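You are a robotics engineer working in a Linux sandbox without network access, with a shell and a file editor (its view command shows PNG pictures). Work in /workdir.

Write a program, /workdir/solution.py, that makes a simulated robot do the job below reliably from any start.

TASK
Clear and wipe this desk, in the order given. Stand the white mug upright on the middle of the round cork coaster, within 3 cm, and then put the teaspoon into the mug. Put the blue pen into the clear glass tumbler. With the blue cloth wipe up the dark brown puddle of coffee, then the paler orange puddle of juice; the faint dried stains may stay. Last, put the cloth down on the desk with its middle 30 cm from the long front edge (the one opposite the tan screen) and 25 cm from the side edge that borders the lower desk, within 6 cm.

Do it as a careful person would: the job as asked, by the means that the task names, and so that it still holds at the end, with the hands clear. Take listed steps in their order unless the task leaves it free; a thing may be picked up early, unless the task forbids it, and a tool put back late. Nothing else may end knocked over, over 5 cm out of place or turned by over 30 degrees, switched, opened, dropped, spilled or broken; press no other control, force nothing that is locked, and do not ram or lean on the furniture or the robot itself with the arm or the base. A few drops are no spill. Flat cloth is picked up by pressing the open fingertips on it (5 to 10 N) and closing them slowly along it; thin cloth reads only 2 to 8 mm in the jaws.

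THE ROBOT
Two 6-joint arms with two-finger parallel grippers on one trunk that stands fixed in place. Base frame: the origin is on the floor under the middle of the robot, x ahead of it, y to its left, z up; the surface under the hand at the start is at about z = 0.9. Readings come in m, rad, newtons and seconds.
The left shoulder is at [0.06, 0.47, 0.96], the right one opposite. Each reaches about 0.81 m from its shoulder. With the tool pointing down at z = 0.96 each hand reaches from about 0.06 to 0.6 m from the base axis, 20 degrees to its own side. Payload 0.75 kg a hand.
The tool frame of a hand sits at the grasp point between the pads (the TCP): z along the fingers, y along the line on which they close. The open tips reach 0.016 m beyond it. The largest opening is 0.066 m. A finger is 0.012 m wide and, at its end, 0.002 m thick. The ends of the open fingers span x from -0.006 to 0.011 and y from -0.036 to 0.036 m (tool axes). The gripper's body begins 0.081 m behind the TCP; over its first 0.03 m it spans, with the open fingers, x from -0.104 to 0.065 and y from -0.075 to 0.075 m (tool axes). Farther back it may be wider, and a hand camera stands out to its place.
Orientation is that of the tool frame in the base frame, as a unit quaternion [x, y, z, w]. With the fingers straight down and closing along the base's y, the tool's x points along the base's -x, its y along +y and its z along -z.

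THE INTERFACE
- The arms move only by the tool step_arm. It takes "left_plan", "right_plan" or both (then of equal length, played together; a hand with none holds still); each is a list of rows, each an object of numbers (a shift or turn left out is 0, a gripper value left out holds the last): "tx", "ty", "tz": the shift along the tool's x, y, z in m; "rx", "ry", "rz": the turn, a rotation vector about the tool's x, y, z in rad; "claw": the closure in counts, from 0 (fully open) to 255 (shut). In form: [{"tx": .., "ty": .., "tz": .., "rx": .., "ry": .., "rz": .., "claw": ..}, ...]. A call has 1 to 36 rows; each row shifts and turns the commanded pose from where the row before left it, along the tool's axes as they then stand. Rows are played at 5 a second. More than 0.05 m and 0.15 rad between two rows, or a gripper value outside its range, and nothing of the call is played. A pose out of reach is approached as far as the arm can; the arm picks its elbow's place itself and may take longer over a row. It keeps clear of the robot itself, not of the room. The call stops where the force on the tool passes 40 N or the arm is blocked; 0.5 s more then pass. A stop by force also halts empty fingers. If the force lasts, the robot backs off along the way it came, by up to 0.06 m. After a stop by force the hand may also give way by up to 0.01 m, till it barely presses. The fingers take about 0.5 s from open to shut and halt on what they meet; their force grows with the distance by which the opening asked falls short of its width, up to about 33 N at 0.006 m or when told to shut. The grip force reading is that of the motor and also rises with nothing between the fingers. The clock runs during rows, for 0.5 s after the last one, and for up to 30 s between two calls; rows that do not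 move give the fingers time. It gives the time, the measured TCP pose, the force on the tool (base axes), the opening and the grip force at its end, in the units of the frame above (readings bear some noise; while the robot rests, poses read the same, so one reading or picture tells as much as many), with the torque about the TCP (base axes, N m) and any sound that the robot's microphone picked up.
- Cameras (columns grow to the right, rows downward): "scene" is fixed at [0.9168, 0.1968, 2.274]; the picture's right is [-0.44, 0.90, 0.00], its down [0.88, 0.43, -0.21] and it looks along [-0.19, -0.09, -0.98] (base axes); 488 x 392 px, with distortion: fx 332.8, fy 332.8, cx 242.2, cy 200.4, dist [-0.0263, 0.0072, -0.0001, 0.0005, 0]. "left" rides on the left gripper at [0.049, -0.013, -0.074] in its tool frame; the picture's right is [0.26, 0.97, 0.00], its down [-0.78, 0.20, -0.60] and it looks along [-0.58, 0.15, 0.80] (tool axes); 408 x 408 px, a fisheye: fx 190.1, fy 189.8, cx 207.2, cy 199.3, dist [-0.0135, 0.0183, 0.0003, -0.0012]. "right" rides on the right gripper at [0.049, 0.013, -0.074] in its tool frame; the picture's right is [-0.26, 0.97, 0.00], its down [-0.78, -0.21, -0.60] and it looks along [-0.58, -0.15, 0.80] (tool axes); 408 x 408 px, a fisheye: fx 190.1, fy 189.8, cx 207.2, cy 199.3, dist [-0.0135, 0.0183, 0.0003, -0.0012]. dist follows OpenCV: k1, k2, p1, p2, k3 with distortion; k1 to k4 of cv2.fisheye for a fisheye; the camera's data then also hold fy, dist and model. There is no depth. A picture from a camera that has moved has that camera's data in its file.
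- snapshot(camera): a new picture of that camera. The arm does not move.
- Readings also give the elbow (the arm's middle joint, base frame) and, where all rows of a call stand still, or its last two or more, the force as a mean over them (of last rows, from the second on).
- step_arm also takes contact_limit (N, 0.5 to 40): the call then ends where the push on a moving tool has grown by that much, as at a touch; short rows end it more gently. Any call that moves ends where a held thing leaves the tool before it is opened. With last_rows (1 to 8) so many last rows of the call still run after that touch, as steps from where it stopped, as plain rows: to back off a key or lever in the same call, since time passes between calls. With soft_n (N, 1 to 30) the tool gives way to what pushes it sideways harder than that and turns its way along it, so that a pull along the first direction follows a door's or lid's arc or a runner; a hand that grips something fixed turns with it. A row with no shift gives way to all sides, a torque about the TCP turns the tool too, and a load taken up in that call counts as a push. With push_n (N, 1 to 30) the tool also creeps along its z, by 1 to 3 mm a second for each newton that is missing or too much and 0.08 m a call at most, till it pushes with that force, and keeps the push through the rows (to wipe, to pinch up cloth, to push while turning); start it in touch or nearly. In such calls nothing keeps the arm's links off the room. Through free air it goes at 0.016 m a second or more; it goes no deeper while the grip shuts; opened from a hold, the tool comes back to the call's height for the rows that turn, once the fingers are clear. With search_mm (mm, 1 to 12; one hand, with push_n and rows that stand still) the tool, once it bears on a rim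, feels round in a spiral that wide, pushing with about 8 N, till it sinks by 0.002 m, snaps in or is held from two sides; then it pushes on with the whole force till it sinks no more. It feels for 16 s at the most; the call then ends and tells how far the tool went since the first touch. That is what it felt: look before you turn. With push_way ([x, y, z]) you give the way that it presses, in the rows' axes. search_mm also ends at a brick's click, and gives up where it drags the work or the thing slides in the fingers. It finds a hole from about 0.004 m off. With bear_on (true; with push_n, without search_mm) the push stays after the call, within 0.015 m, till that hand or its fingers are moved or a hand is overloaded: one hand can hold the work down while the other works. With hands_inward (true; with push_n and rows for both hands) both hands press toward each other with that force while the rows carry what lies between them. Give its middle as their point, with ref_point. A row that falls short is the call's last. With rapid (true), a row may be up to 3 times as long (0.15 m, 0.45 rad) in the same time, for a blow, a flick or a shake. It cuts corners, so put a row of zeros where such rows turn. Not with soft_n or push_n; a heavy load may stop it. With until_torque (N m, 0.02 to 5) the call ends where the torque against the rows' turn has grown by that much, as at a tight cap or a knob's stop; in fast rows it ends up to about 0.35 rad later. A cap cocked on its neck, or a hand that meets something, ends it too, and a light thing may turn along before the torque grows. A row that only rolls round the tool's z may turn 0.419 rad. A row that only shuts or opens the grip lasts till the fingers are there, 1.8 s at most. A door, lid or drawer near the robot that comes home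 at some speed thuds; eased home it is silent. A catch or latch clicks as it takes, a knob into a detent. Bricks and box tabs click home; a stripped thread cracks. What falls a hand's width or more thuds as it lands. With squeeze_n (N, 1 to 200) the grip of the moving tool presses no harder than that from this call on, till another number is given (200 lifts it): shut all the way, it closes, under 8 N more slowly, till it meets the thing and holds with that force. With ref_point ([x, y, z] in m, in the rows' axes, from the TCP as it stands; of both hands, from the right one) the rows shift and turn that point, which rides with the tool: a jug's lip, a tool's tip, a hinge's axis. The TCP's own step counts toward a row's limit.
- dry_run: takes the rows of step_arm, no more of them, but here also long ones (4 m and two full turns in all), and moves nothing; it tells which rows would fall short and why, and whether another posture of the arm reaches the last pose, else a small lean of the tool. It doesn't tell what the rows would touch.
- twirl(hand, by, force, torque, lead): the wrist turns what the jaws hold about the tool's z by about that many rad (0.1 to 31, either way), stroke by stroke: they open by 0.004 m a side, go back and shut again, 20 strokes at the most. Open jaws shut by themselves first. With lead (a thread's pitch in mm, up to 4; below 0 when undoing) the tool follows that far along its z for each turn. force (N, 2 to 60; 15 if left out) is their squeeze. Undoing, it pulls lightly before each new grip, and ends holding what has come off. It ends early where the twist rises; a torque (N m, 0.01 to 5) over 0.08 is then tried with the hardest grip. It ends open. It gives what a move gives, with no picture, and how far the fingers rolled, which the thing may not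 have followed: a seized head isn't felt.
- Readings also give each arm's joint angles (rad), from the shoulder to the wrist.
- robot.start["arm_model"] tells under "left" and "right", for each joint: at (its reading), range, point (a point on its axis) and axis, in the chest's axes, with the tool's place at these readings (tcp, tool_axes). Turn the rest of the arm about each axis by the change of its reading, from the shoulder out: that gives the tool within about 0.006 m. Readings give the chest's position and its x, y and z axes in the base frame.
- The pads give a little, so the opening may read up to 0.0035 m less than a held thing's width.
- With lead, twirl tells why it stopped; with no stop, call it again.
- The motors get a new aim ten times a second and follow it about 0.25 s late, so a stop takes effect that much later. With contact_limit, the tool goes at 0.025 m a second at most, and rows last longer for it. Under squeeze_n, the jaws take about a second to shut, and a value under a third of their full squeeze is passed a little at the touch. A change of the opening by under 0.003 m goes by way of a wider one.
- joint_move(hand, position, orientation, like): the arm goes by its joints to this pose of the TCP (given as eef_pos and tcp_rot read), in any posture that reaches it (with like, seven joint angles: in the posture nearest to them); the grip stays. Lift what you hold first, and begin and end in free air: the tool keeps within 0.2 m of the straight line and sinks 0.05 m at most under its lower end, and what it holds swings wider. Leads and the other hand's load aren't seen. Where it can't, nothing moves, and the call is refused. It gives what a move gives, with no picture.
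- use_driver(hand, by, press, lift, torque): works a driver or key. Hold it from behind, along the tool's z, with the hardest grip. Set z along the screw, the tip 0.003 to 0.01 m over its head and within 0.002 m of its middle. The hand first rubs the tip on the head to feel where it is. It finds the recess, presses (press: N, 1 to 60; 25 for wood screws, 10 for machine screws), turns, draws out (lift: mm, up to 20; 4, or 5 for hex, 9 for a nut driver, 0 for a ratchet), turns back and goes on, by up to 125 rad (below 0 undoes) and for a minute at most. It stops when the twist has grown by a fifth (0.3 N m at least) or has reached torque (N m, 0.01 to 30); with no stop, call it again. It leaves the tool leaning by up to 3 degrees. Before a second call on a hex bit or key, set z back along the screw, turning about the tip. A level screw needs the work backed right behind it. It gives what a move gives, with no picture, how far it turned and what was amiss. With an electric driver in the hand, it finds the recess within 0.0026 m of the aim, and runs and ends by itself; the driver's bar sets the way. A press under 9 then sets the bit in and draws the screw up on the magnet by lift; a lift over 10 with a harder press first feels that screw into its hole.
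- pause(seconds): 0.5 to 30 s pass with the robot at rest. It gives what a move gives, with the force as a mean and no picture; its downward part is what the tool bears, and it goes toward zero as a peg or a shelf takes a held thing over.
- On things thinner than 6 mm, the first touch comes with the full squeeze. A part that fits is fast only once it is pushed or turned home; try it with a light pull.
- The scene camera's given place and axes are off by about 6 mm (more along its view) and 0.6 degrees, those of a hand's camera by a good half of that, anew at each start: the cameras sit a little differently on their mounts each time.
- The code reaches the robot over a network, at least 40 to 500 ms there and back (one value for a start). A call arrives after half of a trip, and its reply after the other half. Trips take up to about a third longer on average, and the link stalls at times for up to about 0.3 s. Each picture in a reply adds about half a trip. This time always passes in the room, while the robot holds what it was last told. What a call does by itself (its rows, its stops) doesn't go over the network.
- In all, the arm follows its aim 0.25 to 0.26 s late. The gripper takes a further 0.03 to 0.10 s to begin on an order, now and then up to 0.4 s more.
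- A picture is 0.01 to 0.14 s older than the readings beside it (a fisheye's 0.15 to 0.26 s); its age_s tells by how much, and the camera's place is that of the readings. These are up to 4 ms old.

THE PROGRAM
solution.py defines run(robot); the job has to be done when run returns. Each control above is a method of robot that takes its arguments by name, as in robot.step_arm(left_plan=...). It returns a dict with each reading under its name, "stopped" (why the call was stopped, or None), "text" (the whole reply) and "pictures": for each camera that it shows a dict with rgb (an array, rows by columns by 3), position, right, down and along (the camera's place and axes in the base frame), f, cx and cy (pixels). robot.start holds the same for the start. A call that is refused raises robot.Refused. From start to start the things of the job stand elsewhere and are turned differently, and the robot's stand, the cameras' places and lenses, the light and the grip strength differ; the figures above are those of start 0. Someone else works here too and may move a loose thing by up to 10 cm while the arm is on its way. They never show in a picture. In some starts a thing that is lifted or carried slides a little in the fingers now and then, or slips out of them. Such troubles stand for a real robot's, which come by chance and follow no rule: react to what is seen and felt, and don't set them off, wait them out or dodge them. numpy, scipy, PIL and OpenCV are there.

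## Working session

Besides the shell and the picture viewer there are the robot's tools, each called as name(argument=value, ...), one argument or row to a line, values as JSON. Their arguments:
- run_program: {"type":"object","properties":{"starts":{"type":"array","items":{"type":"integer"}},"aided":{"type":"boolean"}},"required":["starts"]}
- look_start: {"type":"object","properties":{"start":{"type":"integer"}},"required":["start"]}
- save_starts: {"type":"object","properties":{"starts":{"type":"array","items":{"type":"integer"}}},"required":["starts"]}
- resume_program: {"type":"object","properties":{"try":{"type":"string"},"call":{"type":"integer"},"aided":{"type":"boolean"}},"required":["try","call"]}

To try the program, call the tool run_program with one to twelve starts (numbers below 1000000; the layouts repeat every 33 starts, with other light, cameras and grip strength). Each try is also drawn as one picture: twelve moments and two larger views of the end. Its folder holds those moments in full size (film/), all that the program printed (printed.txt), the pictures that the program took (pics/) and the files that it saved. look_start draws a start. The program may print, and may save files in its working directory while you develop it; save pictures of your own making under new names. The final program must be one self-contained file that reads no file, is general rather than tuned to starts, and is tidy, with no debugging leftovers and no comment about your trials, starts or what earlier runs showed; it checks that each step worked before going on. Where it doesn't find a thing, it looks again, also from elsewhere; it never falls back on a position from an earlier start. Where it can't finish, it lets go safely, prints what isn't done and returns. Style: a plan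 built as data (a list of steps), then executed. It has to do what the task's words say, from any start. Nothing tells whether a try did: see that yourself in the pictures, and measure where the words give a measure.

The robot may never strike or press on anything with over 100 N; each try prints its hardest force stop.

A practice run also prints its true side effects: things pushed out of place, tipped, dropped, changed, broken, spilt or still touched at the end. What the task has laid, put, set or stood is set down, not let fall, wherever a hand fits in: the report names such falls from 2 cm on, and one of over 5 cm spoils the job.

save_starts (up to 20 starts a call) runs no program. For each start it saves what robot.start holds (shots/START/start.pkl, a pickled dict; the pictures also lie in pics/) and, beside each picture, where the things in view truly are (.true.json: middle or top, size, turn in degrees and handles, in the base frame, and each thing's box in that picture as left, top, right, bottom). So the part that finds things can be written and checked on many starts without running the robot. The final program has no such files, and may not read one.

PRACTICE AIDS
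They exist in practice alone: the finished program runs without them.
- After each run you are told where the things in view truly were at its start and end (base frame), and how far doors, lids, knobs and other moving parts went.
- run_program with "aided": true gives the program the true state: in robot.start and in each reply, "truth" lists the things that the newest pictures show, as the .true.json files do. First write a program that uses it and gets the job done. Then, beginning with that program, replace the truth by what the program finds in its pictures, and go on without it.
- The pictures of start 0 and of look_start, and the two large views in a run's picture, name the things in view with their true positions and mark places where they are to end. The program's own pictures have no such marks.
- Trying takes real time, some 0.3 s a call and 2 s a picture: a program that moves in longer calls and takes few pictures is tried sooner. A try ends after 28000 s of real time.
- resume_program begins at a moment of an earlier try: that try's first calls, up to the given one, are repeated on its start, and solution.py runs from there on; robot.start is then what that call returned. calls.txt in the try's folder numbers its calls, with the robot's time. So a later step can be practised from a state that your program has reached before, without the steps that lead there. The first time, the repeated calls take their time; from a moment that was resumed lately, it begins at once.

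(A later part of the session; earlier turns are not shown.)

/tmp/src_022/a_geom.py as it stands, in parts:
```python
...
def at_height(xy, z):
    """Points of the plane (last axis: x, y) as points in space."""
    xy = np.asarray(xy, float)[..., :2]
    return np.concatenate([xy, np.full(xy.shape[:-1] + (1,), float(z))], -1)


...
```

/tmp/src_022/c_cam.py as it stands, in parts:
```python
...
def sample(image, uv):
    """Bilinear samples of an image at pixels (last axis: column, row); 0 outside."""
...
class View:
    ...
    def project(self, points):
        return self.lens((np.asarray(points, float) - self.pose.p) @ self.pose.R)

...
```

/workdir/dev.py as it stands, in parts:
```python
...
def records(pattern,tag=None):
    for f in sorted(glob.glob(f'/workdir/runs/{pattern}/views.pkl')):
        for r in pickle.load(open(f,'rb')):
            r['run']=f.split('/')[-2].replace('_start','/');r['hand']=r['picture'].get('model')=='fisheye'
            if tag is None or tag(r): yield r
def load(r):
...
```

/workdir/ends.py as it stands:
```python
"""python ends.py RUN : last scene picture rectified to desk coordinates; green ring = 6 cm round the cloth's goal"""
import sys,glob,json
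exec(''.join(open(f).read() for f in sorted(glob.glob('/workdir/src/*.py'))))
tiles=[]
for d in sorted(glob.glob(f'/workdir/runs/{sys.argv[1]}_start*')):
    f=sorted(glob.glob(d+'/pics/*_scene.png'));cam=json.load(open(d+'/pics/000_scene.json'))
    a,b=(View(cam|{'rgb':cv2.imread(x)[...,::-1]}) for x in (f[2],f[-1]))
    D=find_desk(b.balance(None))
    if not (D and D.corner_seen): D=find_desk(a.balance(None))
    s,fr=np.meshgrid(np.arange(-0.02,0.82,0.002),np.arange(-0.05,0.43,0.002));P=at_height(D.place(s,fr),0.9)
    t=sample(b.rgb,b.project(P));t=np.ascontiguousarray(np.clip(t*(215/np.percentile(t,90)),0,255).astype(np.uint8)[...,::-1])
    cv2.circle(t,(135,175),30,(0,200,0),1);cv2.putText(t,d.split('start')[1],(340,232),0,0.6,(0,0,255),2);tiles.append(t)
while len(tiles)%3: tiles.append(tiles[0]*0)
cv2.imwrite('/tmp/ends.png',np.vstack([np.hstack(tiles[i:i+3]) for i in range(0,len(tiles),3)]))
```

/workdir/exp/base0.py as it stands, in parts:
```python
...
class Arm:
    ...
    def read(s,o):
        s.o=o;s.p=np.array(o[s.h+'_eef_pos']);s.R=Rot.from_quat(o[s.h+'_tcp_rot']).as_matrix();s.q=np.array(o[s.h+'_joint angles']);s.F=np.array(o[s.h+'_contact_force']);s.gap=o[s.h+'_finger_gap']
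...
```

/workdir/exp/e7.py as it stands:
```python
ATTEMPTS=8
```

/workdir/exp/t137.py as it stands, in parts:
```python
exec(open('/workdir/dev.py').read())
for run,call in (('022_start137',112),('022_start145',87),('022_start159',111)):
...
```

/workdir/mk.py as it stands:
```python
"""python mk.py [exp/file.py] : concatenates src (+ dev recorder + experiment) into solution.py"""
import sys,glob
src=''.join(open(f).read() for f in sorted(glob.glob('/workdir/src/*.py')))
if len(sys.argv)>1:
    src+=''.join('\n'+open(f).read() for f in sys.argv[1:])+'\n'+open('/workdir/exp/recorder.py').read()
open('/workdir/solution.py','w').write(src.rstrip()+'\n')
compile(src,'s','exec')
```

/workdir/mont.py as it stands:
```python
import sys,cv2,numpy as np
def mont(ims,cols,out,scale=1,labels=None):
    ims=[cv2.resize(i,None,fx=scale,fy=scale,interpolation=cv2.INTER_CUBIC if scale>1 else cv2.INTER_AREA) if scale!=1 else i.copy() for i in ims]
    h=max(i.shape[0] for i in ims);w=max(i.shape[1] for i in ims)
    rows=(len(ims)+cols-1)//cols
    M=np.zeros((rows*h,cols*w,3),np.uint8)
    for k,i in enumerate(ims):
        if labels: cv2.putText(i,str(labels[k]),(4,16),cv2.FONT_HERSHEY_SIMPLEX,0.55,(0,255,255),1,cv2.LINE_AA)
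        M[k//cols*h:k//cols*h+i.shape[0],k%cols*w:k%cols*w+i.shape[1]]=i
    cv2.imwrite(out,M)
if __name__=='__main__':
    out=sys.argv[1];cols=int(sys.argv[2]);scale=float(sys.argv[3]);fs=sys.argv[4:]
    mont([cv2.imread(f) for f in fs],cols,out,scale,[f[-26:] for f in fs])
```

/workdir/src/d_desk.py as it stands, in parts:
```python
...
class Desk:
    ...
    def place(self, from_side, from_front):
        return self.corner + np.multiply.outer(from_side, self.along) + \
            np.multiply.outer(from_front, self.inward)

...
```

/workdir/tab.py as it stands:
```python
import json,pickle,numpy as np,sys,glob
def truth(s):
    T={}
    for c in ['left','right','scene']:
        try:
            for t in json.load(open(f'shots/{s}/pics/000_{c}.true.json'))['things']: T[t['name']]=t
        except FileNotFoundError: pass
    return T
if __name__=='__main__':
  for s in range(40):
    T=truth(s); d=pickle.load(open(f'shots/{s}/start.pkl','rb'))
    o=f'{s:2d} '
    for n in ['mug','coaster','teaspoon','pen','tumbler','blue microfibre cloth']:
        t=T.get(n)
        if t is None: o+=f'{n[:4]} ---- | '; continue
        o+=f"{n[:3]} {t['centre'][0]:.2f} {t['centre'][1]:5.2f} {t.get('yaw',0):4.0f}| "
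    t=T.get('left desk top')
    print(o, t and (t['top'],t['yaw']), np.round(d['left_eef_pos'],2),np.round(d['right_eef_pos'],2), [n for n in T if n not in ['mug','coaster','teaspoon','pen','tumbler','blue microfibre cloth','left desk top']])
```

run_program(
  starts=[1000,1003,1006,1009,1012,1015,1018,1021,1024,1027,1030,1034],
)

```text
start 1000: the program ran to its end; ended at 294 s after 159 calls; force stops 0; side effects: none; picture: runs/024_start1000/film.png
truly, at the start (base frame, m): mug middle [0.46, -0.165, 0.947], turned -45.0 degrees; coaster middle [0.611, -0.048, 0.903], turned 149.0 degrees; teaspoon middle [0.402, -0.008, 0.907], turned -36.0 degrees; pen middle [0.5, 0.114, 0.905], turned -107.0 degrees; tumbler middle [0.669, 0.102, 0.946], turned 15.0 degrees; blue microfibre cloth middle [0.372, -0.322, 0.909], its own corners [[0.486, -0.306, 0.903], [0.461, -0.317, 0.925], [0.458, -0.321, 0.928], [0.485, -0.307, 0.901]], 14% lying open; left desk top top [0.891, -0.184, 0.9], turned -135.0 degrees
truly, at the end (base frame, m): mug middle [0.623, -0.048, 0.953], turned -3.0 degrees; coaster middle [0.614, -0.047, 0.903], turned 149.0 degrees; teaspoon middle [0.613, -0.07, 0.978], turned 117.0 degrees; pen middle [0.657, 0.107, 0.968], turned -44.0 degrees; tumbler middle [0.669, 0.102, 0.946], turned 15.0 degrees; blue microfibre cloth middle [0.492, -0.279, 0.918], its own corners [[0.56, -0.296, 0.901], [0.571, -0.279, 0.922], [0.571, -0.274, 0.925], [0.535, -0.285, 0.901]], 11% lying open; left desk top top [0.891, -0.184, 0.9], turned -135.0 degrees
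The desk is cleared and wiped.

start 1003: the program ran to its end; ended at 293 s after 167 calls; force stops 0; side effects: none; picture: runs/024_start1003/film.png
truly, at the start (base frame, m): mug middle [0.503, -0.154, 0.947], turned -45.0 degrees; coaster middle [0.624, -0.037, 0.903], turned 152.0 degrees; teaspoon middle [0.404, -0.04, 0.907], turned -88.0 degrees; pen middle [0.512, 0.074, 0.905], turned 110.0 degrees; tumbler middle [0.701, 0.112, 0.946], turned 58.0 degrees; blue microfibre cloth middle [0.372, -0.322, 0.909], its own corners [[0.486, -0.306, 0.903], [0.461, -0.317, 0.925], [0.458, -0.321, 0.928], [0.485, -0.307, 0.901]], 14% lying open; left desk top top [0.891, -0.184, 0.9], turned -135.0 degrees
truly, at the end (base frame, m): mug middle [0.622, -0.026, 0.953], turned 43.0 degrees; coaster middle [0.624, -0.037, 0.903], turned 155.0 degrees; teaspoon middle [0.621, -0.056, 0.977], turned 124.0 degrees; pen middle [0.683, 0.131, 0.979], turned 127.0 degrees; tumbler middle [0.701, 0.112, 0.946], turned 58.0 degrees; blue microfibre cloth middle [0.492, -0.275, 0.918], its own corners [[0.56, -0.295, 0.901], [0.576, -0.274, 0.921], [0.575, -0.273, 0.925], [0.55, -0.252, 0.903]], 10% lying open; left desk top top [0.891, -0.184, 0.9], turned -135.0 degrees
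The desk is cleared and wiped.

start 1006: the program ran to its end; ended at 341 s after 182 calls; force stops 0; side effects: none; picture: runs/024_start1006/film.png
truly, at the start (base frame, m): mug middle [0.461, -0.158, 0.947], turned -45.0 degrees; coaster middle [0.629, -0.102, 0.903], turned -76.0 degrees; teaspoon middle [0.36, -0.025, 0.907], turned 62.0 degrees; pen middle [0.53, 0.092, 0.905], turned 142.0 degrees; tumbler middle [0.648, 0.171, 0.946], turned -120.0 degrees; blue microfibre cloth middle [0.372, -0.322, 0.909], its own corners [[0.486, -0.306, 0.903], [0.461, -0.317, 0.925], [0.458, -0.321, 0.928], [0.485, -0.307, 0.901]], 14% lying open; left desk top top [0.891, -0.184, 0.9], turned -135.0 degrees
truly, at the end (base frame, m): mug middle [0.654, -0.1, 0.953], turned -1.0 degrees; coaster middle [0.644, -0.086, 0.903], turned -75.0 degrees; teaspoon middle [0.657, -0.101, 0.976], turned -177.0 degrees; pen middle [0.661, 0.167, 0.969], turned -39.0 degrees; tumbler middle [0.648, 0.171, 0.946], turned -120.0 degrees; blue microfibre cloth middle [0.484, -0.276, 0.919], its own corners [[0.565, -0.253, 0.903], [0.571, -0.263, 0.909], [0.568, -0.265, 0.911], [0.565, -0.26, 0.902]], 10% lying open; left desk top top [0.891, -0.184, 0.9], turned -135.0 degrees
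The desk is cleared and wiped.

start 1009: the program ran to its end; ended at 332 s after 194 calls; force stops 0; side effects: none; picture: runs/024_start1009/film.png
truly, at the start (base frame, m): mug middle [0.366, -0.056, 0.947], turned -45.0 degrees; coaster middle [0.564, -0.163, 0.903], turned -122.0 degrees; teaspoon middle [0.477, -0.006, 0.907], turned 118.0 degrees; pen middle [0.585, 0.063, 0.905], turned -32.0 degrees; tumbler middle [0.682, 0.098, 0.946], turned -104.0 degrees; blue microfibre cloth middle [0.372, -0.322, 0.909], its own corners [[0.486, -0.306, 0.903], [0.461, -0.317, 0.925], [0.458, -0.321, 0.928], [0.485, -0.307, 0.901]], 14% lying open; left desk top top [0.891, -0.184, 0.9], turned -135.0 degrees
truly, at the end (base frame, m): mug middle [0.571, -0.172, 0.953], turned -43.0 degrees; coaster middle [0.568, -0.161, 0.903], turned -122.0 degrees; teaspoon middle [0.579, -0.173, 0.978], turned 144.0 degrees; pen middle [0.659, 0.114, 0.979], turned -22.0 degrees; tumbler middle [0.682, 0.098, 0.946], turned -104.0 degrees; blue microfibre cloth middle [0.491, -0.305, 0.918], its own corners [[0.56, -0.324, 0.903], [0.572, -0.324, 0.915], [0.569, -0.324, 0.918], [0.554, -0.33, 0.902]], 11% lying open; left desk top top [0.891, -0.184, 0.9], turned -135.0 degrees
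The desk is cleared and wiped.

start 1012: the program ran to its end; ended at 297 s after 167 calls; force stops 0; side effects: none; picture: runs/024_start1012/film.png
truly, at the start (base frame, m): mug middle [0.397, -0.028, 0.947], turned -45.0 degrees; coaster middle [0.573, -0.127, 0.903], turned -98.0 degrees; teaspoon middle [0.453, 0.014, 0.907], turned -45.0 degrees; pen middle [0.5, 0.08, 0.905], turned -72.0 degrees; tumbler middle [0.651, 0.045, 0.946], turned -63.0 degrees; blue microfibre cloth middle [0.372, -0.322, 0.909], its own corners [[0.486, -0.306, 0.903], [0.461, -0.317, 0.925], [0.458, -0.321, 0.928], [0.485, -0.307, 0.901]], 14% lying open; left desk top top [0.891, -0.184, 0.9], turned -135.0 degrees
truly, at the end (base frame, m): mug middle [0.588, -0.132, 0.953], turned -37.0 degrees; coaster middle [0.578, -0.123, 0.903], turned -97.0 degrees; teaspoon middle [0.556, -0.107, 0.977], turned -30.0 degrees; pen middle [0.633, 0.061, 0.977], turned -43.0 degrees; tumbler middle [0.651, 0.045, 0.946], turned -62.0 degrees; blue microfibre cloth middle [0.485, -0.283, 0.917], its own corners [[0.534, -0.322, 0.901], [0.564, -0.316, 0.924], [0.562, -0.316, 0.927], [0.553, -0.275, 0.904]], 11% lying open; left desk top top [0.891, -0.184, 0.9], turned -135.0 degrees
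The desk is cleared and wiped.

start 1015: the program ran to its end; ended at 385 s after 234 calls; force stops 0; side effects: none; picture: runs/024_start1015/film.png
truly, at the start (base frame, m): mug middle [0.422, -0.012, 0.947], turned -45.0 degrees; coaster middle [0.638, -0.119, 0.903], turned 56.0 degrees; teaspoon middle [0.482, 0.069, 0.907], turned 124.0 degrees; pen middle [0.692, 0.096, 0.905], turned -125.0 degrees; tumbler middle [0.64, 0.229, 0.946], turned 145.0 degrees; blue microfibre cloth middle [0.443, -0.251, 0.909], its own corners [[0.557, -0.235, 0.903], [0.531, -0.246, 0.925], [0.529, -0.25, 0.928], [0.556, -0.237, 0.901]], 14% lying open; left desk top top [0.962, -0.113, 0.9], turned -135.0 degrees
truly, at the end (base frame, m): mug middle [0.645, -0.121, 0.953], turned -28.0 degrees; coaster middle [0.637, -0.119, 0.903], turned 57.0 degrees; teaspoon middle [0.651, -0.109, 0.977], turned -165.0 degrees; pen middle [0.626, 0.229, 0.969], turned 161.0 degrees; tumbler middle [0.64, 0.229, 0.946], turned 145.0 degrees; blue microfibre cloth middle [0.54, -0.216, 0.919], its own corners [[0.523, -0.281, 0.901], [0.543, -0.294, 0.92], [0.55, -0.296, 0.926], [0.574, -0.277, 0.901]], 10% lying open; left desk top top [0.962, -0.113, 0.9], turned -135.0 degrees
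While trying to put the teaspoon into the mug: the left arm stopped: stopped in row 9 (left hand): the held thing left the tool; the commanded pose is now the measured one
The desk is cleared and wiped.

start 1018: the program ran to its end; ended at 313 s after 186 calls; force stops 0; side effects: none; picture: runs/024_start1018/film.png
truly, at the start (base frame, m): mug middle [0.44, -0.078, 0.947], turned -45.0 degrees; coaster middle [0.511, -0.189, 0.903], turned -52.0 degrees; teaspoon middle [0.528, -0.021, 0.907], turned -51.0 degrees; pen middle [0.591, -0.014, 0.905], turned 134.0 degrees; tumbler middle [0.685, 0.176, 0.946], turned 169.0 degrees; blue microfibre cloth middle [0.372, -0.322, 0.909], its own corners [[0.486, -0.306, 0.903], [0.461, -0.317, 0.925], [0.458, -0.321, 0.928], [0.485, -0.307, 0.901]], 14% lying open; left desk top top [0.891, -0.184, 0.9], turned -135.0 degrees
truly, at the end (base frame, m): mug middle [0.524, -0.19, 0.953], turned -4.0 degrees; coaster middle [0.513, -0.187, 0.903], turned -52.0 degrees; teaspoon middle [0.501, -0.174, 0.975], turned -85.0 degrees; pen middle [0.677, 0.187, 0.969], turned 114.0 degrees; tumbler middle [0.685, 0.176, 0.946], turned 169.0 degrees; blue microfibre cloth middle [0.484, -0.313, 0.919], its own corners [[0.526, -0.373, 0.902], [0.534, -0.366, 0.916], [0.538, -0.366, 0.921], [0.551, -0.326, 0.904]], 10% lying open; left desk top top [0.891, -0.184, 0.9], turned -135.0 degrees
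While trying to put the teaspoon into the mug: the spoon is not in the hand
The desk is cleared and wiped.

start 1021: the program ran to its end; ended at 432 s after 223 calls; force stops 0; side effects: none; picture: runs/024_start1021/film.png
truly, at the start (base frame, m): mug middle [0.379, -0.099, 0.947], turned -45.0 degrees; coaster middle [0.571, -0.168, 0.903], turned 15.0 degrees; teaspoon middle [0.441, 0.008, 0.907], turned 104.0 degrees; pen middle [0.639, 0.11, 0.905], turned -144.0 degrees; tumbler middle [0.563, 0.147, 0.946], turned 132.0 degrees; blue microfibre cloth middle [0.372, -0.322, 0.909], its own corners [[0.486, -0.306, 0.903], [0.461, -0.317, 0.925], [0.458, -0.321, 0.928], [0.485, -0.307, 0.901]], 14% lying open; left desk top top [0.891, -0.184, 0.9], turned -135.0 degrees
truly, at the end (base frame, m): mug middle [0.58, -0.176, 0.953], turned -26.0 degrees; coaster middle [0.575, -0.167, 0.903], turned 15.0 degrees; teaspoon middle [0.588, -0.173, 0.979], turned 174.0 degrees; pen middle [0.569, 0.157, 0.968], turned -2.0 degrees; tumbler middle [0.556, 0.155, 0.946], turned 150.0 degrees; blue microfibre cloth middle [0.487, -0.29, 0.918], its own corners [[0.545, -0.346, 0.902], [0.553, -0.335, 0.921], [0.551, -0.333, 0.924], [0.537, -0.343, 0.902]], 10% lying open; left desk top top [0.891, -0.184, 0.9], turned -135.0 degrees
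The desk is cleared and wiped.

start 1024: the program ran to its end; ended at 485 s after 267 calls; force stops 0; side effects: none; picture: runs/024_start1024/film.png
truly, at the start (base frame, m): mug middle [0.377, -0.083, 0.947], turned -45.0 degrees; coaster middle [0.53, -0.126, 0.903], turned 25.0 degrees; teaspoon middle [0.48, -0.005, 0.907], turned -140.0 degrees; pen middle [0.649, 0.065, 0.905], turned 76.0 degrees; tumbler middle [0.536, 0.154, 0.946], turned -136.0 degrees; blue microfibre cloth middle [0.372, -0.322, 0.909], its own corners [[0.486, -0.306, 0.903], [0.461, -0.317, 0.925], [0.458, -0.321, 0.928], [0.485, -0.307, 0.901]], 14% lying open; left desk top top [0.891, -0.184, 0.9], turned -135.0 degrees
truly, at the end (base frame, m): mug middle [0.538, -0.13, 0.953], turned -45.0 degrees; coaster middle [0.534, -0.124, 0.903], turned 25.0 degrees; teaspoon middle [0.527, -0.14, 0.977], turned 105.0 degrees; pen middle [0.527, 0.179, 0.977], turned 88.0 degrees; tumbler middle [0.529, 0.154, 0.946], turned -143.0 degrees; blue microfibre cloth middle [0.487, -0.272, 0.917], its own corners [[0.556, -0.289, 0.903], [0.57, -0.289, 0.91], [0.568, -0.291, 0.912], [0.549, -0.293, 0.903]], 11% lying open; left desk top top [0.891, -0.184, 0.9], turned -135.0 degrees
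truly, parts that move: spray bottle trigger turns from 0 (shut) to 20 (open) degrees: -0 at the start, -0 to -0 on the way, -0 at the end
The desk is cleared and wiped.

start 1027: the program ran to its end; ended at 344 s after 200 calls; force stops 0; side effects: none; picture: runs/024_start1027/film.png
truly, at the start (base frame, m): mug middle [0.42, -0.178, 0.947], turned -45.0 degrees; coaster middle [0.61, -0.199, 0.903], turned -168.0 degrees; teaspoon middle [0.496, -0.056, 0.907], turned -59.0 degrees; pen middle [0.479, 0.062, 0.905], turned -26.0 degrees; tumbler middle [0.629, 0.172, 0.946], turned 26.0 degrees; blue microfibre cloth middle [0.337, -0.357, 0.909], its own corners [[0.451, -0.341, 0.903], [0.425, -0.352, 0.925], [0.423, -0.356, 0.928], [0.45, -0.343, 0.901]], 14% lying open; left desk top top [0.856, -0.219, 0.9], turned -135.0 degrees
truly, at the end (base frame, m): mug middle [0.617, -0.201, 0.953], turned -33.0 degrees; coaster middle [0.614, -0.198, 0.903], turned -167.0 degrees; teaspoon middle [0.622, -0.204, 0.978], turned 156.0 degrees; pen middle [0.623, 0.196, 0.977], turned -84.0 degrees; tumbler middle [0.629, 0.172, 0.946], turned 26.0 degrees; blue microfibre cloth middle [0.454, -0.313, 0.918], its own corners [[0.492, -0.375, 0.901], [0.519, -0.362, 0.919], [0.519, -0.36, 0.922], [0.492, -0.361, 0.901]], 11% lying open; left desk top top [0.856, -0.219, 0.9], turned -135.0 degrees
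While trying to stand the mug on the coaster: the mug does not show where it was
The desk is cleared and wiped.

start 1030: the program ran to its end; ended at 350 s after 213 calls; force stops 0; side effects: none; picture: runs/024_start1030/film.png
truly, at the start (base frame, m): mug middle [0.407, -0.205, 0.947], turned -45.0 degrees; coaster middle [0.567, -0.266, 0.903], turned -37.0 degrees; teaspoon middle [0.523, -0.076, 0.907], turned -47.0 degrees; pen middle [0.616, 0.112, 0.905], turned -136.0 degrees; tumbler middle [0.646, 0.045, 0.946], turned -63.0 degrees; blue microfibre cloth middle [0.372, -0.393, 0.909], its own corners [[0.486, -0.377, 0.903], [0.461, -0.388, 0.925], [0.458, -0.392, 0.928], [0.485, -0.378, 0.901]], 14% lying open; left desk top top [0.891, -0.255, 0.9], turned -135.0 degrees
truly, at the end (base frame, m): mug middle [0.578, -0.272, 0.953], turned -42.0 degrees; coaster middle [0.571, -0.265, 0.903], turned -37.0 degrees; teaspoon middle [0.584, -0.273, 0.977], turned 138.0 degrees; pen middle [0.636, 0.056, 0.969], turned 106.0 degrees; tumbler middle [0.646, 0.045, 0.946], turned -63.0 degrees; blue microfibre cloth middle [0.472, -0.36, 0.917], its own corners [[0.466, -0.427, 0.901], [0.484, -0.441, 0.916], [0.488, -0.442, 0.92], [0.5, -0.421, 0.901]], 10% lying open; left desk top top [0.891, -0.255, 0.9], turned -135.0 degrees
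While trying to put the teaspoon into the mug: the spoon is not in the hand
The desk is cleared and wiped.

start 1034: the program ran to its end; ended at 441 s after 246 calls; force stops 0; side effects: none; picture: runs/024_start1034/film.png
truly, at the start (base frame, m): mug middle [0.382, -0.045, 0.947], turned -45.0 degrees; coaster middle [0.498, -0.119, 0.903], turned -152.0 degrees; teaspoon middle [0.463, 0.057, 0.907], turned 179.0 degrees; pen middle [0.547, 0.092, 0.905], turned 132.0 degrees; tumbler middle [0.669, 0.082, 0.946], turned -161.0 degrees; blue microfibre cloth middle [0.372, -0.322, 0.909], its own corners [[0.486, -0.306, 0.903], [0.461, -0.317, 0.925], [0.458, -0.321, 0.928], [0.485, -0.307, 0.901]], 14% lying open; left desk top top [0.891, -0.184, 0.9], turned -135.0 degrees
truly, at the end (base frame, m): mug middle [0.507, -0.127, 0.953], turned -48.0 degrees; coaster middle [0.502, -0.117, 0.903], turned -151.0 degrees; teaspoon middle [0.475, -0.104, 0.977], turned -21.0 degrees; pen middle [0.671, 0.069, 0.968], turned -66.0 degrees; tumbler middle [0.669, 0.082, 0.946], turned -161.0 degrees; blue microfibre cloth middle [0.501, -0.285, 0.915], its own corners [[0.581, -0.336, 0.903], [0.58, -0.327, 0.924], [0.577, -0.327, 0.927], [0.584, -0.333, 0.902]], 12% lying open; left desk top top [0.891, -0.184, 0.9], turned -135.0 degrees
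While trying to put the teaspoon into the mug: the spoon is not in the hand
On the way to the mug: the right arm stopped: stopped in row 20 (right hand): the held thing left the tool; the commanded pose is now the measured one
While trying to lay the cloth down at its place: the cloth does not show where it was
The desk is cleared and wiped.
```

```bash
cd /workdir && cp solution.py /tmp/solution_024.py && mkdir -p keep && cp solution.py keep/solution_024.py && cp -r src keep/src_024 && python ends.py 024
```

```text
(no output)
```

View /tmp/ends.png

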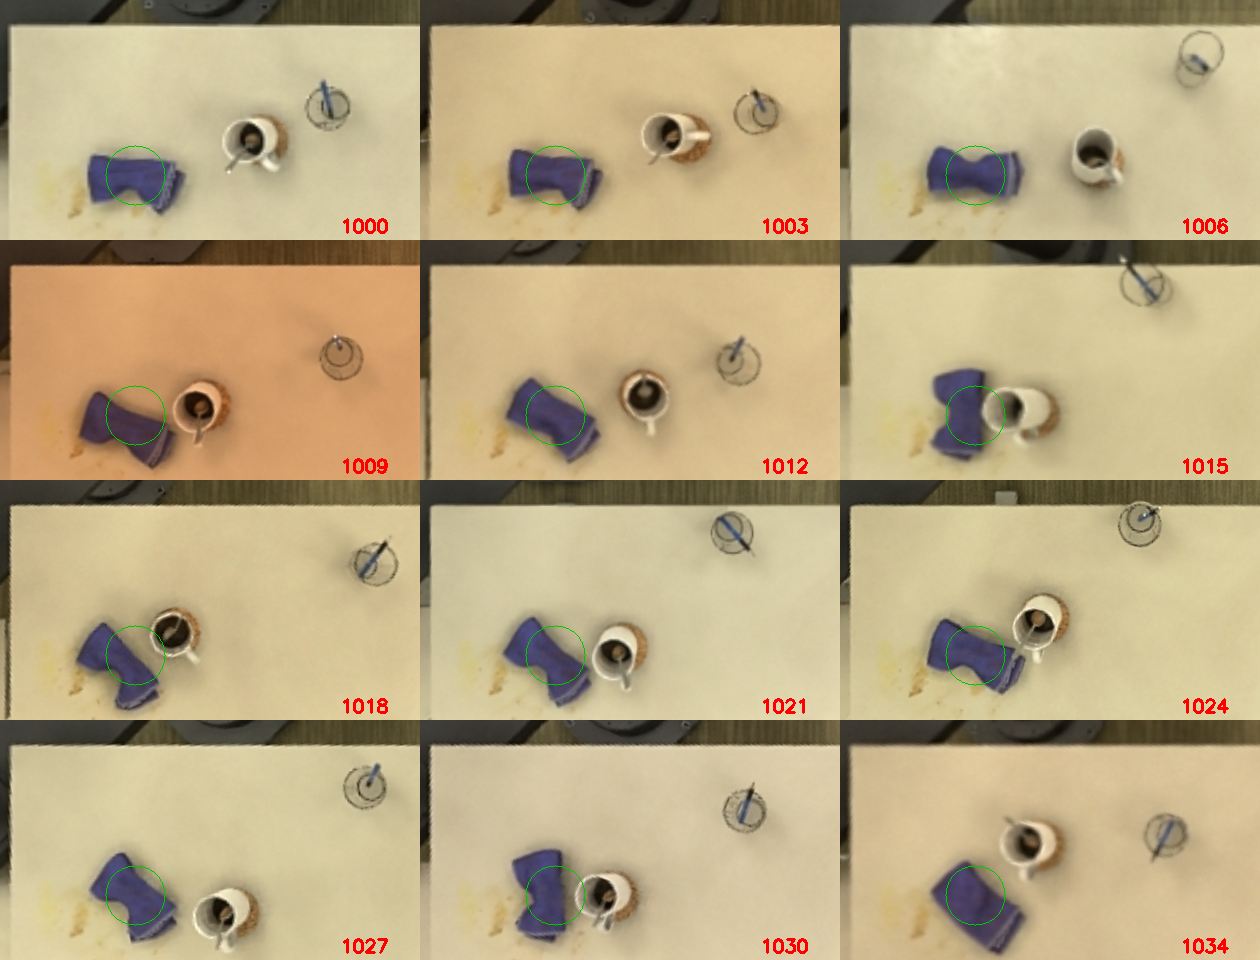

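```bash
cd /workdir && cat > exp/order.py <<'E'
exec(open('/workdir/dev.py').read())
import collections
R=collections.defaultdict(list)
for r in records(sys.argv[1],lambda r:not r['hand'] and (r['tag'].startswith('wipe') or 'survey' in r['tag'])): R[r['run']].append(r)
tiles=[]
for run,rs in R.items():
    w=[r for r in rs if r['tag'].startswith('wipe') and r['load']=='cloth' and 'coffee' in r['things']]
    if not w: continue
    r=w[-1];v,D,T=load(r);s,fr=np.meshgrid(np.arange(-0.02,0.3,0.002),np.arange(-0.02,0.2,0.002))
    t=sample(v.rgb,v.project(at_height(D.place(s,fr),0.9)));t=np.ascontiguousarray(np.clip(t*(215/np.percentile(t,90)),0,255).astype(np.uint8)[...,::-1])
    cv2.putText(t,run,(2,105),0,0.4,(0,0,255),1);tiles.append(t)
while len(tiles)%8: tiles.append(tiles[0]*0)
cv2.imwrite('/tmp/o.png',np.vstack([np.hstack(tiles[i:i+8]) for i in range(0,len(tiles),8)]))
E
python exp/order.py '02[0-3]*'
```

```text
(no output)
```

View /tmp/o.png

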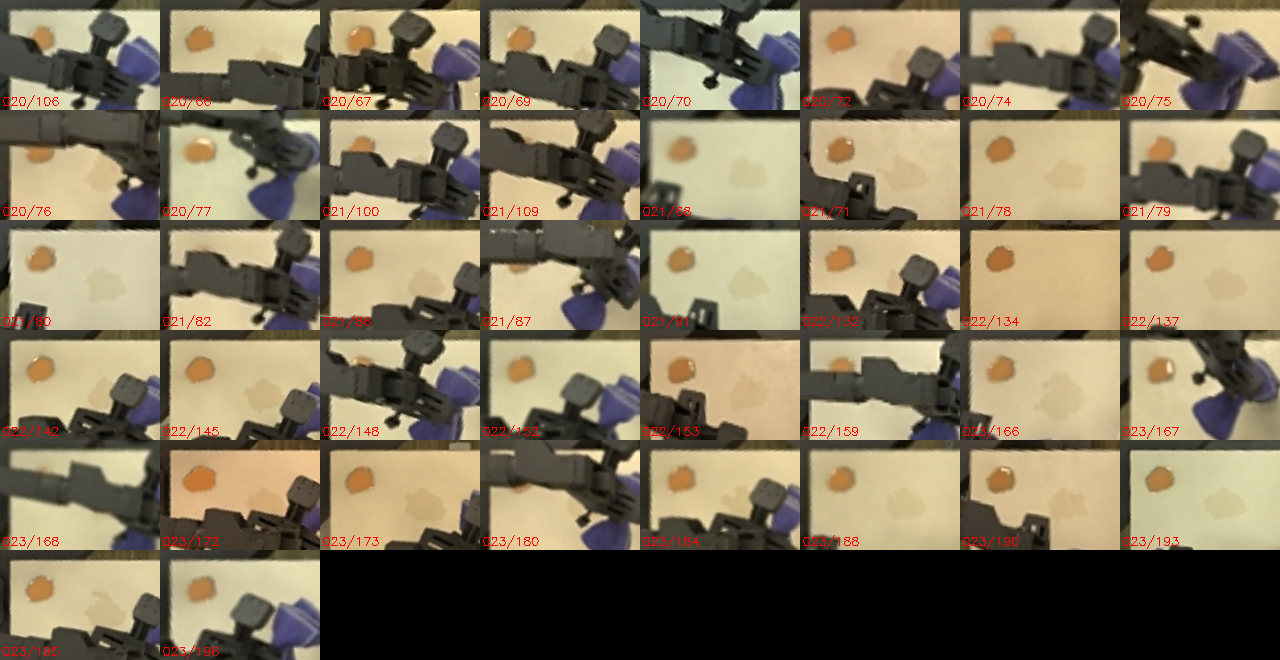

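```bash
cd /workdir && python mk.py exp/common.py exp/e7.py
```

```text
(no output)
```

run_program(
  starts=[1980,1985,1986,1989,1991,1992,1994,1997,1998,2000,2001,2004],
  aided=true,
)

```text
start 1980: the program ran to its end; ended at 284 s after 163 calls; force stops 0; side effects: none; picture: runs/025_start1980/film.png
truly, at the start (base frame, m): mug middle [0.38, -0.101, 0.947], turned -45.0 degrees; coaster middle [0.61, -0.099, 0.903], turned -141.0 degrees; teaspoon middle [0.443, 0.03, 0.907], turned -83.0 degrees; pen middle [0.57, 0.092, 0.905], turned -45.0 degrees; tumbler middle [0.616, 0.161, 0.946], turned -164.0 degrees; blue microfibre cloth middle [0.372, -0.322, 0.909], its own corners [[0.486, -0.306, 0.903], [0.461, -0.317, 0.925], [0.458, -0.321, 0.928], [0.485, -0.307, 0.901]], 14% lying open; left desk top top [0.891, -0.184, 0.9], turned -135.0 degrees
truly, at the end (base frame, m): mug middle [0.619, -0.106, 0.953], turned -30.0 degrees; coaster middle [0.614, -0.097, 0.903], turned -141.0 degrees; teaspoon middle [0.592, -0.073, 0.979], turned -64.0 degrees; pen middle [0.607, 0.166, 0.969], turned -38.0 degrees; tumbler middle [0.616, 0.161, 0.946], turned -164.0 degrees; blue microfibre cloth middle [0.492, -0.283, 0.917], its own corners [[0.566, -0.299, 0.901], [0.579, -0.278, 0.926], [0.577, -0.28, 0.928], [0.558, -0.275, 0.901]], 11% lying open; left desk top top [0.891, -0.184, 0.9], turned -135.0 degrees
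t284.3 The desk is cleared and wiped.
end   #163 t284.3 w1781

start 1985: the program ran to its end; ended at 632 s after 512 calls; force stops 8, the hardest at 40 N; side effects: none; picture: runs/025_start1985/film.png
truly, at the start (base frame, m): mug middle [0.462, -0.024, 0.947], turned -45.0 degrees; coaster middle [0.682, -0.093, 0.903], turned 91.0 degrees; teaspoon middle [0.583, 0.062, 0.907], turned 117.0 degrees; pen middle [0.631, 0.144, 0.905], turned 129.0 degrees; tumbler middle [0.691, 0.297, 0.946], turned 71.0 degrees; blue microfibre cloth middle [0.443, -0.251, 0.909], its own corners [[0.557, -0.235, 0.903], [0.531, -0.246, 0.925], [0.529, -0.25, 0.928], [0.556, -0.237, 0.901]], 14% lying open; left desk top top [0.962, -0.113, 0.9], turned -135.0 degrees
truly, at the end (base frame, m): mug middle [0.688, -0.085, 0.953], turned 20.0 degrees; coaster middle [0.685, -0.085, 0.903], turned 110.0 degrees; teaspoon middle [0.659, -0.075, 0.975], turned -69.0 degrees; pen middle [0.697, 0.286, 0.968], turned -58.0 degrees; tumbler middle [0.691, 0.297, 0.946], turned 71.0 degrees; blue microfibre cloth middle [0.554, -0.212, 0.919], its own corners [[0.605, -0.275, 0.901], [0.61, -0.27, 0.92], [0.611, -0.269, 0.923], [0.615, -0.248, 0.901]], 10% lying open; left desk top top [0.962, -0.113, 0.9], turned -135.0 degrees
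t98.7 While trying to stand the mug on the coaster: the right arm stopped: stopped in row 1 (right hand): the held thing left the tool; the commanded pose is now the measured one
t631.6 The desk is cleared and wiped.
end   #512 t631.6 w2445

start 1986: the program ran to its end; ended at 312 s after 159 calls; force stops 0; side effects: none; picture: runs/025_start1986/film.png
truly, at the start (base frame, m): mug middle [0.355, -0.057, 0.947], turned -45.0 degrees; coaster middle [0.561, -0.095, 0.903], turned 123.0 degrees; teaspoon middle [0.44, 0.018, 0.907], turned -33.0 degrees; pen middle [0.535, 0.136, 0.905], turned 81.0 degrees; tumbler middle [0.719, 0.136, 0.946], turned -6.0 degrees; blue microfibre cloth middle [0.372, -0.322, 0.909], its own corners [[0.486, -0.306, 0.903], [0.461, -0.317, 0.925], [0.458, -0.321, 0.928], [0.485, -0.307, 0.901]], 14% lying open; left desk top top [0.891, -0.184, 0.9], turned -135.0 degrees
truly, at the end (base frame, m): mug middle [0.573, -0.106, 0.953], turned -44.0 degrees; coaster middle [0.566, -0.094, 0.903], turned 124.0 degrees; teaspoon middle [0.567, -0.115, 0.977], turned 116.0 degrees; pen middle [0.697, 0.152, 0.98], turned 136.0 degrees; tumbler middle [0.719, 0.136, 0.946], turned -6.0 degrees; blue microfibre cloth middle [0.489, -0.278, 0.918], its own corners [[0.573, -0.271, 0.902], [0.571, -0.272, 0.912], [0.57, -0.273, 0.915], [0.565, -0.277, 0.902]], 10% lying open; left desk top top [0.891, -0.184, 0.9], turned -135.0 degrees
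truly, parts that move: spray bottle trigger turns from 0 (shut) to 20 (open) degrees: -0 at the start, -0 to -0 on the way, -0 at the end
t311.5 The desk is cleared and wiped.
end   #159 t311.5 w1893

start 1989: the program ran to its end; ended at 266 s after 155 calls; force stops 0; side effects: none; picture: runs/025_start1989/film.png
truly, at the start (base frame, m): mug middle [0.419, 0.566, 0.947], turned 45.0 degrees; coaster middle [0.381, 0.757, 0.903], turned -42.0 degrees; teaspoon middle [0.327, 0.486, 0.907], turned 138.0 degrees; pen middle [0.252, 0.695, 0.905], turned -121.0 degrees; tumbler middle [0.19, 0.846, 0.946], turned -117.0 degrees; blue microfibre cloth middle [0.605, 0.514, 0.909], its own corners [[0.589, 0.627, 0.903], [0.6, 0.602, 0.925], [0.604, 0.6, 0.928], [0.59, 0.626, 0.901]], 14% lying open; left desk top top [0.467, 1.032, 0.9], turned -45.0 degrees
truly, at the end (base frame, m): mug middle [0.391, 0.762, 0.953], turned 42.0 degrees; coaster middle [0.382, 0.759, 0.903], turned -42.0 degrees; tumbler middle [0.19, 0.846, 0.946], turned -117.0 degrees; blue microfibre cloth middle [0.562, 0.627, 0.919], its own corners [[0.494, 0.697, 0.903], [0.545, 0.71, 0.91], [0.546, 0.709, 0.915], [0.511, 0.678, 0.901]], 10% lying open; left desk top top [0.467, 1.032, 0.9], turned -45.0 degrees
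truly, parts that move: spray bottle trigger turns from 0 (shut) to 20 (open) degrees: -0 at the start, -0 to -0 on the way, -0 at the end
t266.2 The desk is cleared and wiped.
end   #155 t266.2 w1675

start 1991: the program ran to its end; ended at 420 s after 234 calls; force stops 9, the hardest at 40 N; side effects: none; picture: runs/025_start1991/film.png
truly, at the start (base frame, m): mug middle [0.382, -0.045, 0.947], turned -45.0 degrees; coaster middle [0.498, -0.119, 0.903], turned -152.0 degrees; teaspoon middle [0.463, 0.057, 0.907], turned 179.0 degrees; pen middle [0.547, 0.092, 0.905], turned 132.0 degrees; tumbler middle [0.669, 0.082, 0.946], turned -161.0 degrees; blue microfibre cloth middle [0.372, -0.322, 0.909], its own corners [[0.486, -0.306, 0.903], [0.461, -0.317, 0.925], [0.458, -0.321, 0.928], [0.485, -0.307, 0.901]], 14% lying open; left desk top top [0.891, -0.184, 0.9], turned -135.0 degrees
truly, at the end (base frame, m): mug middle [0.504, -0.129, 0.953], turned -50.0 degrees; coaster middle [0.501, -0.117, 0.903], turned -152.0 degrees; teaspoon middle [0.513, -0.128, 0.978], turned 157.0 degrees; pen middle [0.668, 0.08, 0.983], turned -80.0 degrees; tumbler middle [0.669, 0.082, 0.946], turned -161.0 degrees; blue microfibre cloth middle [0.489, -0.274, 0.917], its own corners [[0.568, -0.318, 0.903], [0.564, -0.324, 0.913], [0.56, -0.324, 0.915], [0.564, -0.318, 0.902]], 11% lying open; left desk top top [0.891, -0.184, 0.9], turned -135.0 degrees
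t419.6 The desk is cleared and wiped.
end   #234 t419.6 w2000

start 1992: the program ran to its end; ended at 332 s after 190 calls; force stops 0; side effects: none; picture: runs/025_start1992/film.png
truly, at the start (base frame, m): mug middle [0.372, -0.065, 0.947], turned -45.0 degrees; coaster middle [0.515, -0.193, 0.903], turned -73.0 degrees; teaspoon middle [0.531, -0.057, 0.907], turned -42.0 degrees; pen middle [0.552, 0.066, 0.905], turned 173.0 degrees; tumbler middle [0.668, 0.127, 0.946], turned 64.0 degrees; blue microfibre cloth middle [0.372, -0.322, 0.909], its own corners [[0.486, -0.306, 0.903], [0.461, -0.317, 0.925], [0.458, -0.321, 0.928], [0.485, -0.307, 0.901]], 14% lying open; left desk top top [0.891, -0.184, 0.9], turned -135.0 degrees
truly, at the end (base frame, m): mug middle [0.526, -0.195, 0.953], turned -3.0 degrees; coaster middle [0.516, -0.193, 0.903], turned -73.0 degrees; teaspoon middle [0.526, -0.2, 0.976], turned 136.0 degrees; pen middle [0.668, 0.114, 0.968], turned -92.0 degrees; tumbler middle [0.668, 0.127, 0.946], turned 64.0 degrees; blue microfibre cloth middle [0.468, -0.304, 0.918], its own corners [[0.472, -0.382, 0.902], [0.488, -0.374, 0.917], [0.489, -0.372, 0.92], [0.488, -0.381, 0.902]], 10% lying open; left desk top top [0.891, -0.184, 0.9], turned -135.0 degrees
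t331.5 The desk is cleared and wiped.
end   #190 t331.5 w2196

start 1994: the program ran to its end; ended at 377 s after 214 calls; force stops 0; side effects: none; picture: runs/025_start1994/film.png
truly, at the start (base frame, m): mug middle [0.528, -0.084, 0.947], turned -45.0 degrees; coaster middle [0.651, -0.142, 0.903], turned -135.0 degrees; teaspoon middle [0.508, 0.045, 0.907], turned -139.0 degrees; pen middle [0.633, 0.145, 0.905], turned 135.0 degrees; tumbler middle [0.698, 0.203, 0.946], turned -95.0 degrees; blue microfibre cloth middle [0.443, -0.251, 0.909], its own corners [[0.557, -0.235, 0.903], [0.531, -0.246, 0.925], [0.529, -0.25, 0.928], [0.556, -0.237, 0.901]], 14% lying open; left desk top top [0.962, -0.113, 0.9], turned -135.0 degrees
truly, at the end (base frame, m): mug middle [0.656, -0.162, 0.953], turned -41.0 degrees; coaster middle [0.646, -0.155, 0.903], turned -135.0 degrees; teaspoon middle [0.658, -0.154, 0.975], turned -166.0 degrees; pen middle [0.676, 0.219, 0.979], turned 114.0 degrees; tumbler middle [0.698, 0.203, 0.946], turned -95.0 degrees; blue microfibre cloth middle [0.527, -0.21, 0.92], its own corners [[0.525, -0.122, 0.903], [0.546, -0.127, 0.909], [0.547, -0.131, 0.911], [0.537, -0.125, 0.902]], 9% lying open; left desk top top [0.962, -0.113, 0.9], turned -135.0 degrees
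t376.2 The desk is cleared and wiped.
end   #214 t376.2 w1877

start 1997: the program ran to its end; ended at 318 s after 182 calls; force stops 0; side effects: none; picture: runs/025_start1997/film.png
truly, at the start (base frame, m): mug middle [0.397, -0.042, 0.947], turned -45.0 degrees; coaster middle [0.528, -0.124, 0.903], turned -113.0 degrees; teaspoon middle [0.534, 0.035, 0.907], turned 130.0 degrees; pen middle [0.53, 0.111, 0.905], turned 131.0 degrees; tumbler middle [0.632, 0.147, 0.946], turned 92.0 degrees; blue microfibre cloth middle [0.372, -0.322, 0.909], its own corners [[0.486, -0.306, 0.903], [0.461, -0.317, 0.925], [0.458, -0.321, 0.928], [0.485, -0.307, 0.901]], 14% lying open; left desk top top [0.891, -0.184, 0.9], turned -135.0 degrees
truly, at the end (base frame, m): mug middle [0.538, -0.127, 0.953], turned -42.0 degrees; coaster middle [0.532, -0.122, 0.903], turned -112.0 degrees; teaspoon middle [0.547, -0.123, 0.978], turned 163.0 degrees; pen middle [0.62, 0.125, 0.977], turned -106.0 degrees; tumbler middle [0.632, 0.147, 0.946], turned 92.0 degrees; blue microfibre cloth middle [0.49, -0.275, 0.917], its own corners [[0.551, -0.324, 0.901], [0.565, -0.306, 0.921], [0.565, -0.303, 0.924], [0.551, -0.279, 0.903]], 11% lying open; left desk top top [0.891, -0.184, 0.9], turned -135.0 degrees
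t317.8 The desk is cleared and wiped.
end   #182 t317.8 w1800

start 1998: the program ran to its end; ended at 345 s after 184 calls; force stops 0; side effects: none; picture: runs/025_start1998/film.png
truly, at the start (base frame, m): mug middle [0.429, 0.012, 0.947], turned -45.0 degrees; coaster middle [0.564, -0.182, 0.903], turned 167.0 degrees; teaspoon middle [0.506, 0.044, 0.907], turned -38.0 degrees; pen middle [0.581, 0.081, 0.905], turned 161.0 degrees; tumbler middle [0.706, 0.202, 0.946], turned -179.0 degrees; blue microfibre cloth middle [0.408, -0.287, 0.909], its own corners [[0.521, -0.27, 0.903], [0.496, -0.282, 0.925], [0.494, -0.285, 0.928], [0.52, -0.272, 0.901]], 14% lying open; left desk top top [0.926, -0.148, 0.9], turned -135.0 degrees
truly, at the end (base frame, m): mug middle [0.577, -0.182, 0.953], turned -14.0 degrees; coaster middle [0.568, -0.176, 0.903], turned 167.0 degrees; teaspoon middle [0.586, -0.171, 0.98], turned -172.0 degrees; pen middle [0.68, 0.212, 0.98], turned 164.0 degrees; tumbler middle [0.706, 0.202, 0.946], turned -179.0 degrees; blue microfibre cloth middle [0.501, -0.265, 0.92], its own corners [[0.51, -0.337, 0.903], [0.53, -0.331, 0.917], [0.531, -0.332, 0.922], [0.497, -0.331, 0.903]], 11% lying open; left desk top top [0.926, -0.148, 0.9], turned -135.0 degrees
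t344.8 The desk is cleared and wiped.
end   #184 t344.8 w1945

start 2000: the program ran to its end; ended at 539 s after 305 calls; force stops 0; side effects: none; picture: runs/025_start2000/film.png
truly, at the start (base frame, m): mug middle [0.446, -0.139, 0.947], turned -45.0 degrees; coaster middle [0.658, -0.07, 0.903], turned 115.0 degrees; teaspoon middle [0.453, 0.014, 0.907], turned -45.0 degrees; pen middle [0.505, 0.023, 0.905], turned -51.0 degrees; tumbler middle [0.607, 0.125, 0.946], turned -172.0 degrees; blue microfibre cloth middle [0.372, -0.322, 0.909], its own corners [[0.486, -0.306, 0.903], [0.461, -0.317, 0.925], [0.458, -0.321, 0.928], [0.485, -0.307, 0.901]], 14% lying open; left desk top top [0.891, -0.184, 0.9], turned -135.0 degrees
truly, at the end (base frame, m): mug middle [0.66, -0.072, 0.953], turned 9.0 degrees; coaster middle [0.658, -0.069, 0.903], turned 117.0 degrees; teaspoon middle [0.666, -0.075, 0.978], turned -177.0 degrees; pen middle [0.596, 0.132, 0.968], turned -45.0 degrees; tumbler middle [0.605, 0.124, 0.946], turned -175.0 degrees; blue microfibre cloth middle [0.49, -0.276, 0.918], its own corners [[0.572, -0.292, 0.903], [0.571, -0.273, 0.917], [0.569, -0.273, 0.92], [0.568, -0.286, 0.901]], 11% lying open; left desk top top [0.891, -0.184, 0.9], turned -135.0 degrees
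truly, parts that move: spray bottle trigger turns from 0 (shut) to 20 (open) degrees: -0 at the start, -0 to -0 on the way, -0 at the end
t78.7 While trying to stand the mug on the coaster: the fingers did not get over the mug's rim
t186.5 While trying to put the teaspoon into the mug: the spoon is not in the hand
t275.9 On the way to the tumbler: the left arm stopped: stopped in row 36 (left hand): the held thing left the tool; the commanded pose is now the measured one
t538.5 The desk is cleared and wiped.
end   #305 t538.5 w2160

start 2001: the program ran to its end; ended at 315 s after 183 calls; force stops 0; side effects: none; picture: runs/025_start2001/film.png
truly, at the start (base frame, m): mug middle [0.465, -0.03, 0.947], turned -45.0 degrees; coaster middle [0.68, -0.097, 0.903], turned 19.0 degrees; teaspoon middle [0.514, 0.096, 0.907], turned -21.0 degrees; pen middle [0.62, 0.144, 0.905], turned -43.0 degrees; tumbler middle [0.703, 0.287, 0.946], turned 106.0 degrees; blue microfibre cloth middle [0.443, -0.251, 0.909], its own corners [[0.557, -0.235, 0.903], [0.531, -0.246, 0.925], [0.529, -0.25, 0.928], [0.556, -0.237, 0.901]], 14% lying open; left desk top top [0.962, -0.113, 0.9], turned -135.0 degrees
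truly, at the end (base frame, m): mug middle [0.685, -0.105, 0.953], turned -6.0 degrees; coaster middle [0.68, -0.098, 0.903], turned 24.0 degrees; teaspoon middle [0.686, -0.09, 0.977], turned -135.0 degrees; pen middle [0.698, 0.297, 0.969], turned -54.0 degrees; tumbler middle [0.703, 0.287, 0.946], turned 106.0 degrees; blue microfibre cloth middle [0.555, -0.211, 0.918], its own corners [[0.582, -0.265, 0.901], [0.619, -0.267, 0.922], [0.618, -0.266, 0.925], [0.61, -0.241, 0.903]], 11% lying open; left desk top top [0.962, -0.113, 0.9], turned -135.0 degrees
t314.9 The desk is cleared and wiped.
end   #183 t314.9 w1881

start 2004: the program ran to its end; ended at 347 s after 161 calls; force stops 0; side effects: none; picture: runs/025_start2004/film.png
truly, at the start (base frame, m): mug middle [0.424, -0.451, 0.947], turned 0.0 degrees; coaster middle [0.601, -0.36, 0.903], turned -30.0 degrees; teaspoon middle [0.317, -0.191, 0.907], turned -89.0 degrees; pen middle [0.457, -0.258, 0.905], turned 1.0 degrees; tumbler middle [0.457, -0.174, 0.946], turned -161.0 degrees; blue microfibre cloth middle [0.541, -0.615, 0.909], its own corners [[0.61, -0.523, 0.903], [0.6, -0.549, 0.925], [0.601, -0.553, 0.928], [0.61, -0.525, 0.901]], 14% lying open; left desk top top [0.81, -0.15, 0.9], turned -90.0 degrees; spray bottle trigger middle [0.633, 0.345, 1.125], turned to -0.0 degrees (shut 0.0, open 20.0); spray bottle middle [0.62, 0.38, 1.035], turned 110.0 degrees
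truly, at the end (base frame, m): mug middle [0.616, -0.361, 0.953], turned -7.0 degrees; coaster middle [0.604, -0.361, 0.903], turned -30.0 degrees; teaspoon middle [0.605, -0.382, 0.978], turned 76.0 degrees; pen middle [0.524, -0.181, 0.969], turned 156.0 degrees; tumbler middle [0.514, -0.176, 0.946], turned -163.0 degrees; blue microfibre cloth middle [0.578, -0.509, 0.916], its own corners [[0.606, -0.423, 0.901], [0.59, -0.428, 0.919], [0.588, -0.429, 0.922], [0.596, -0.451, 0.901]], 11% lying open; left desk top top [0.81, -0.15, 0.9], turned -90.0 degrees; spray bottle trigger middle [0.633, 0.345, 1.125], turned to -0.0 degrees (shut 0.0, open 20.0)
truly, parts that move: spray bottle trigger turns from 0 (shut) to 20 (open) degrees: -0 at the start, -0 to -0 on the way, -0 at the end
t151.4 On the way to the mug: the right arm stopped: stopped in row 1 (right hand): the held thing left the tool; the commanded pose is now the measured one
t174.3 While trying to put the pen into the tumbler: the tumbler does not show where it was
t345.6 The desk is cleared and wiped.
end   #161 t345.6 w1982
```

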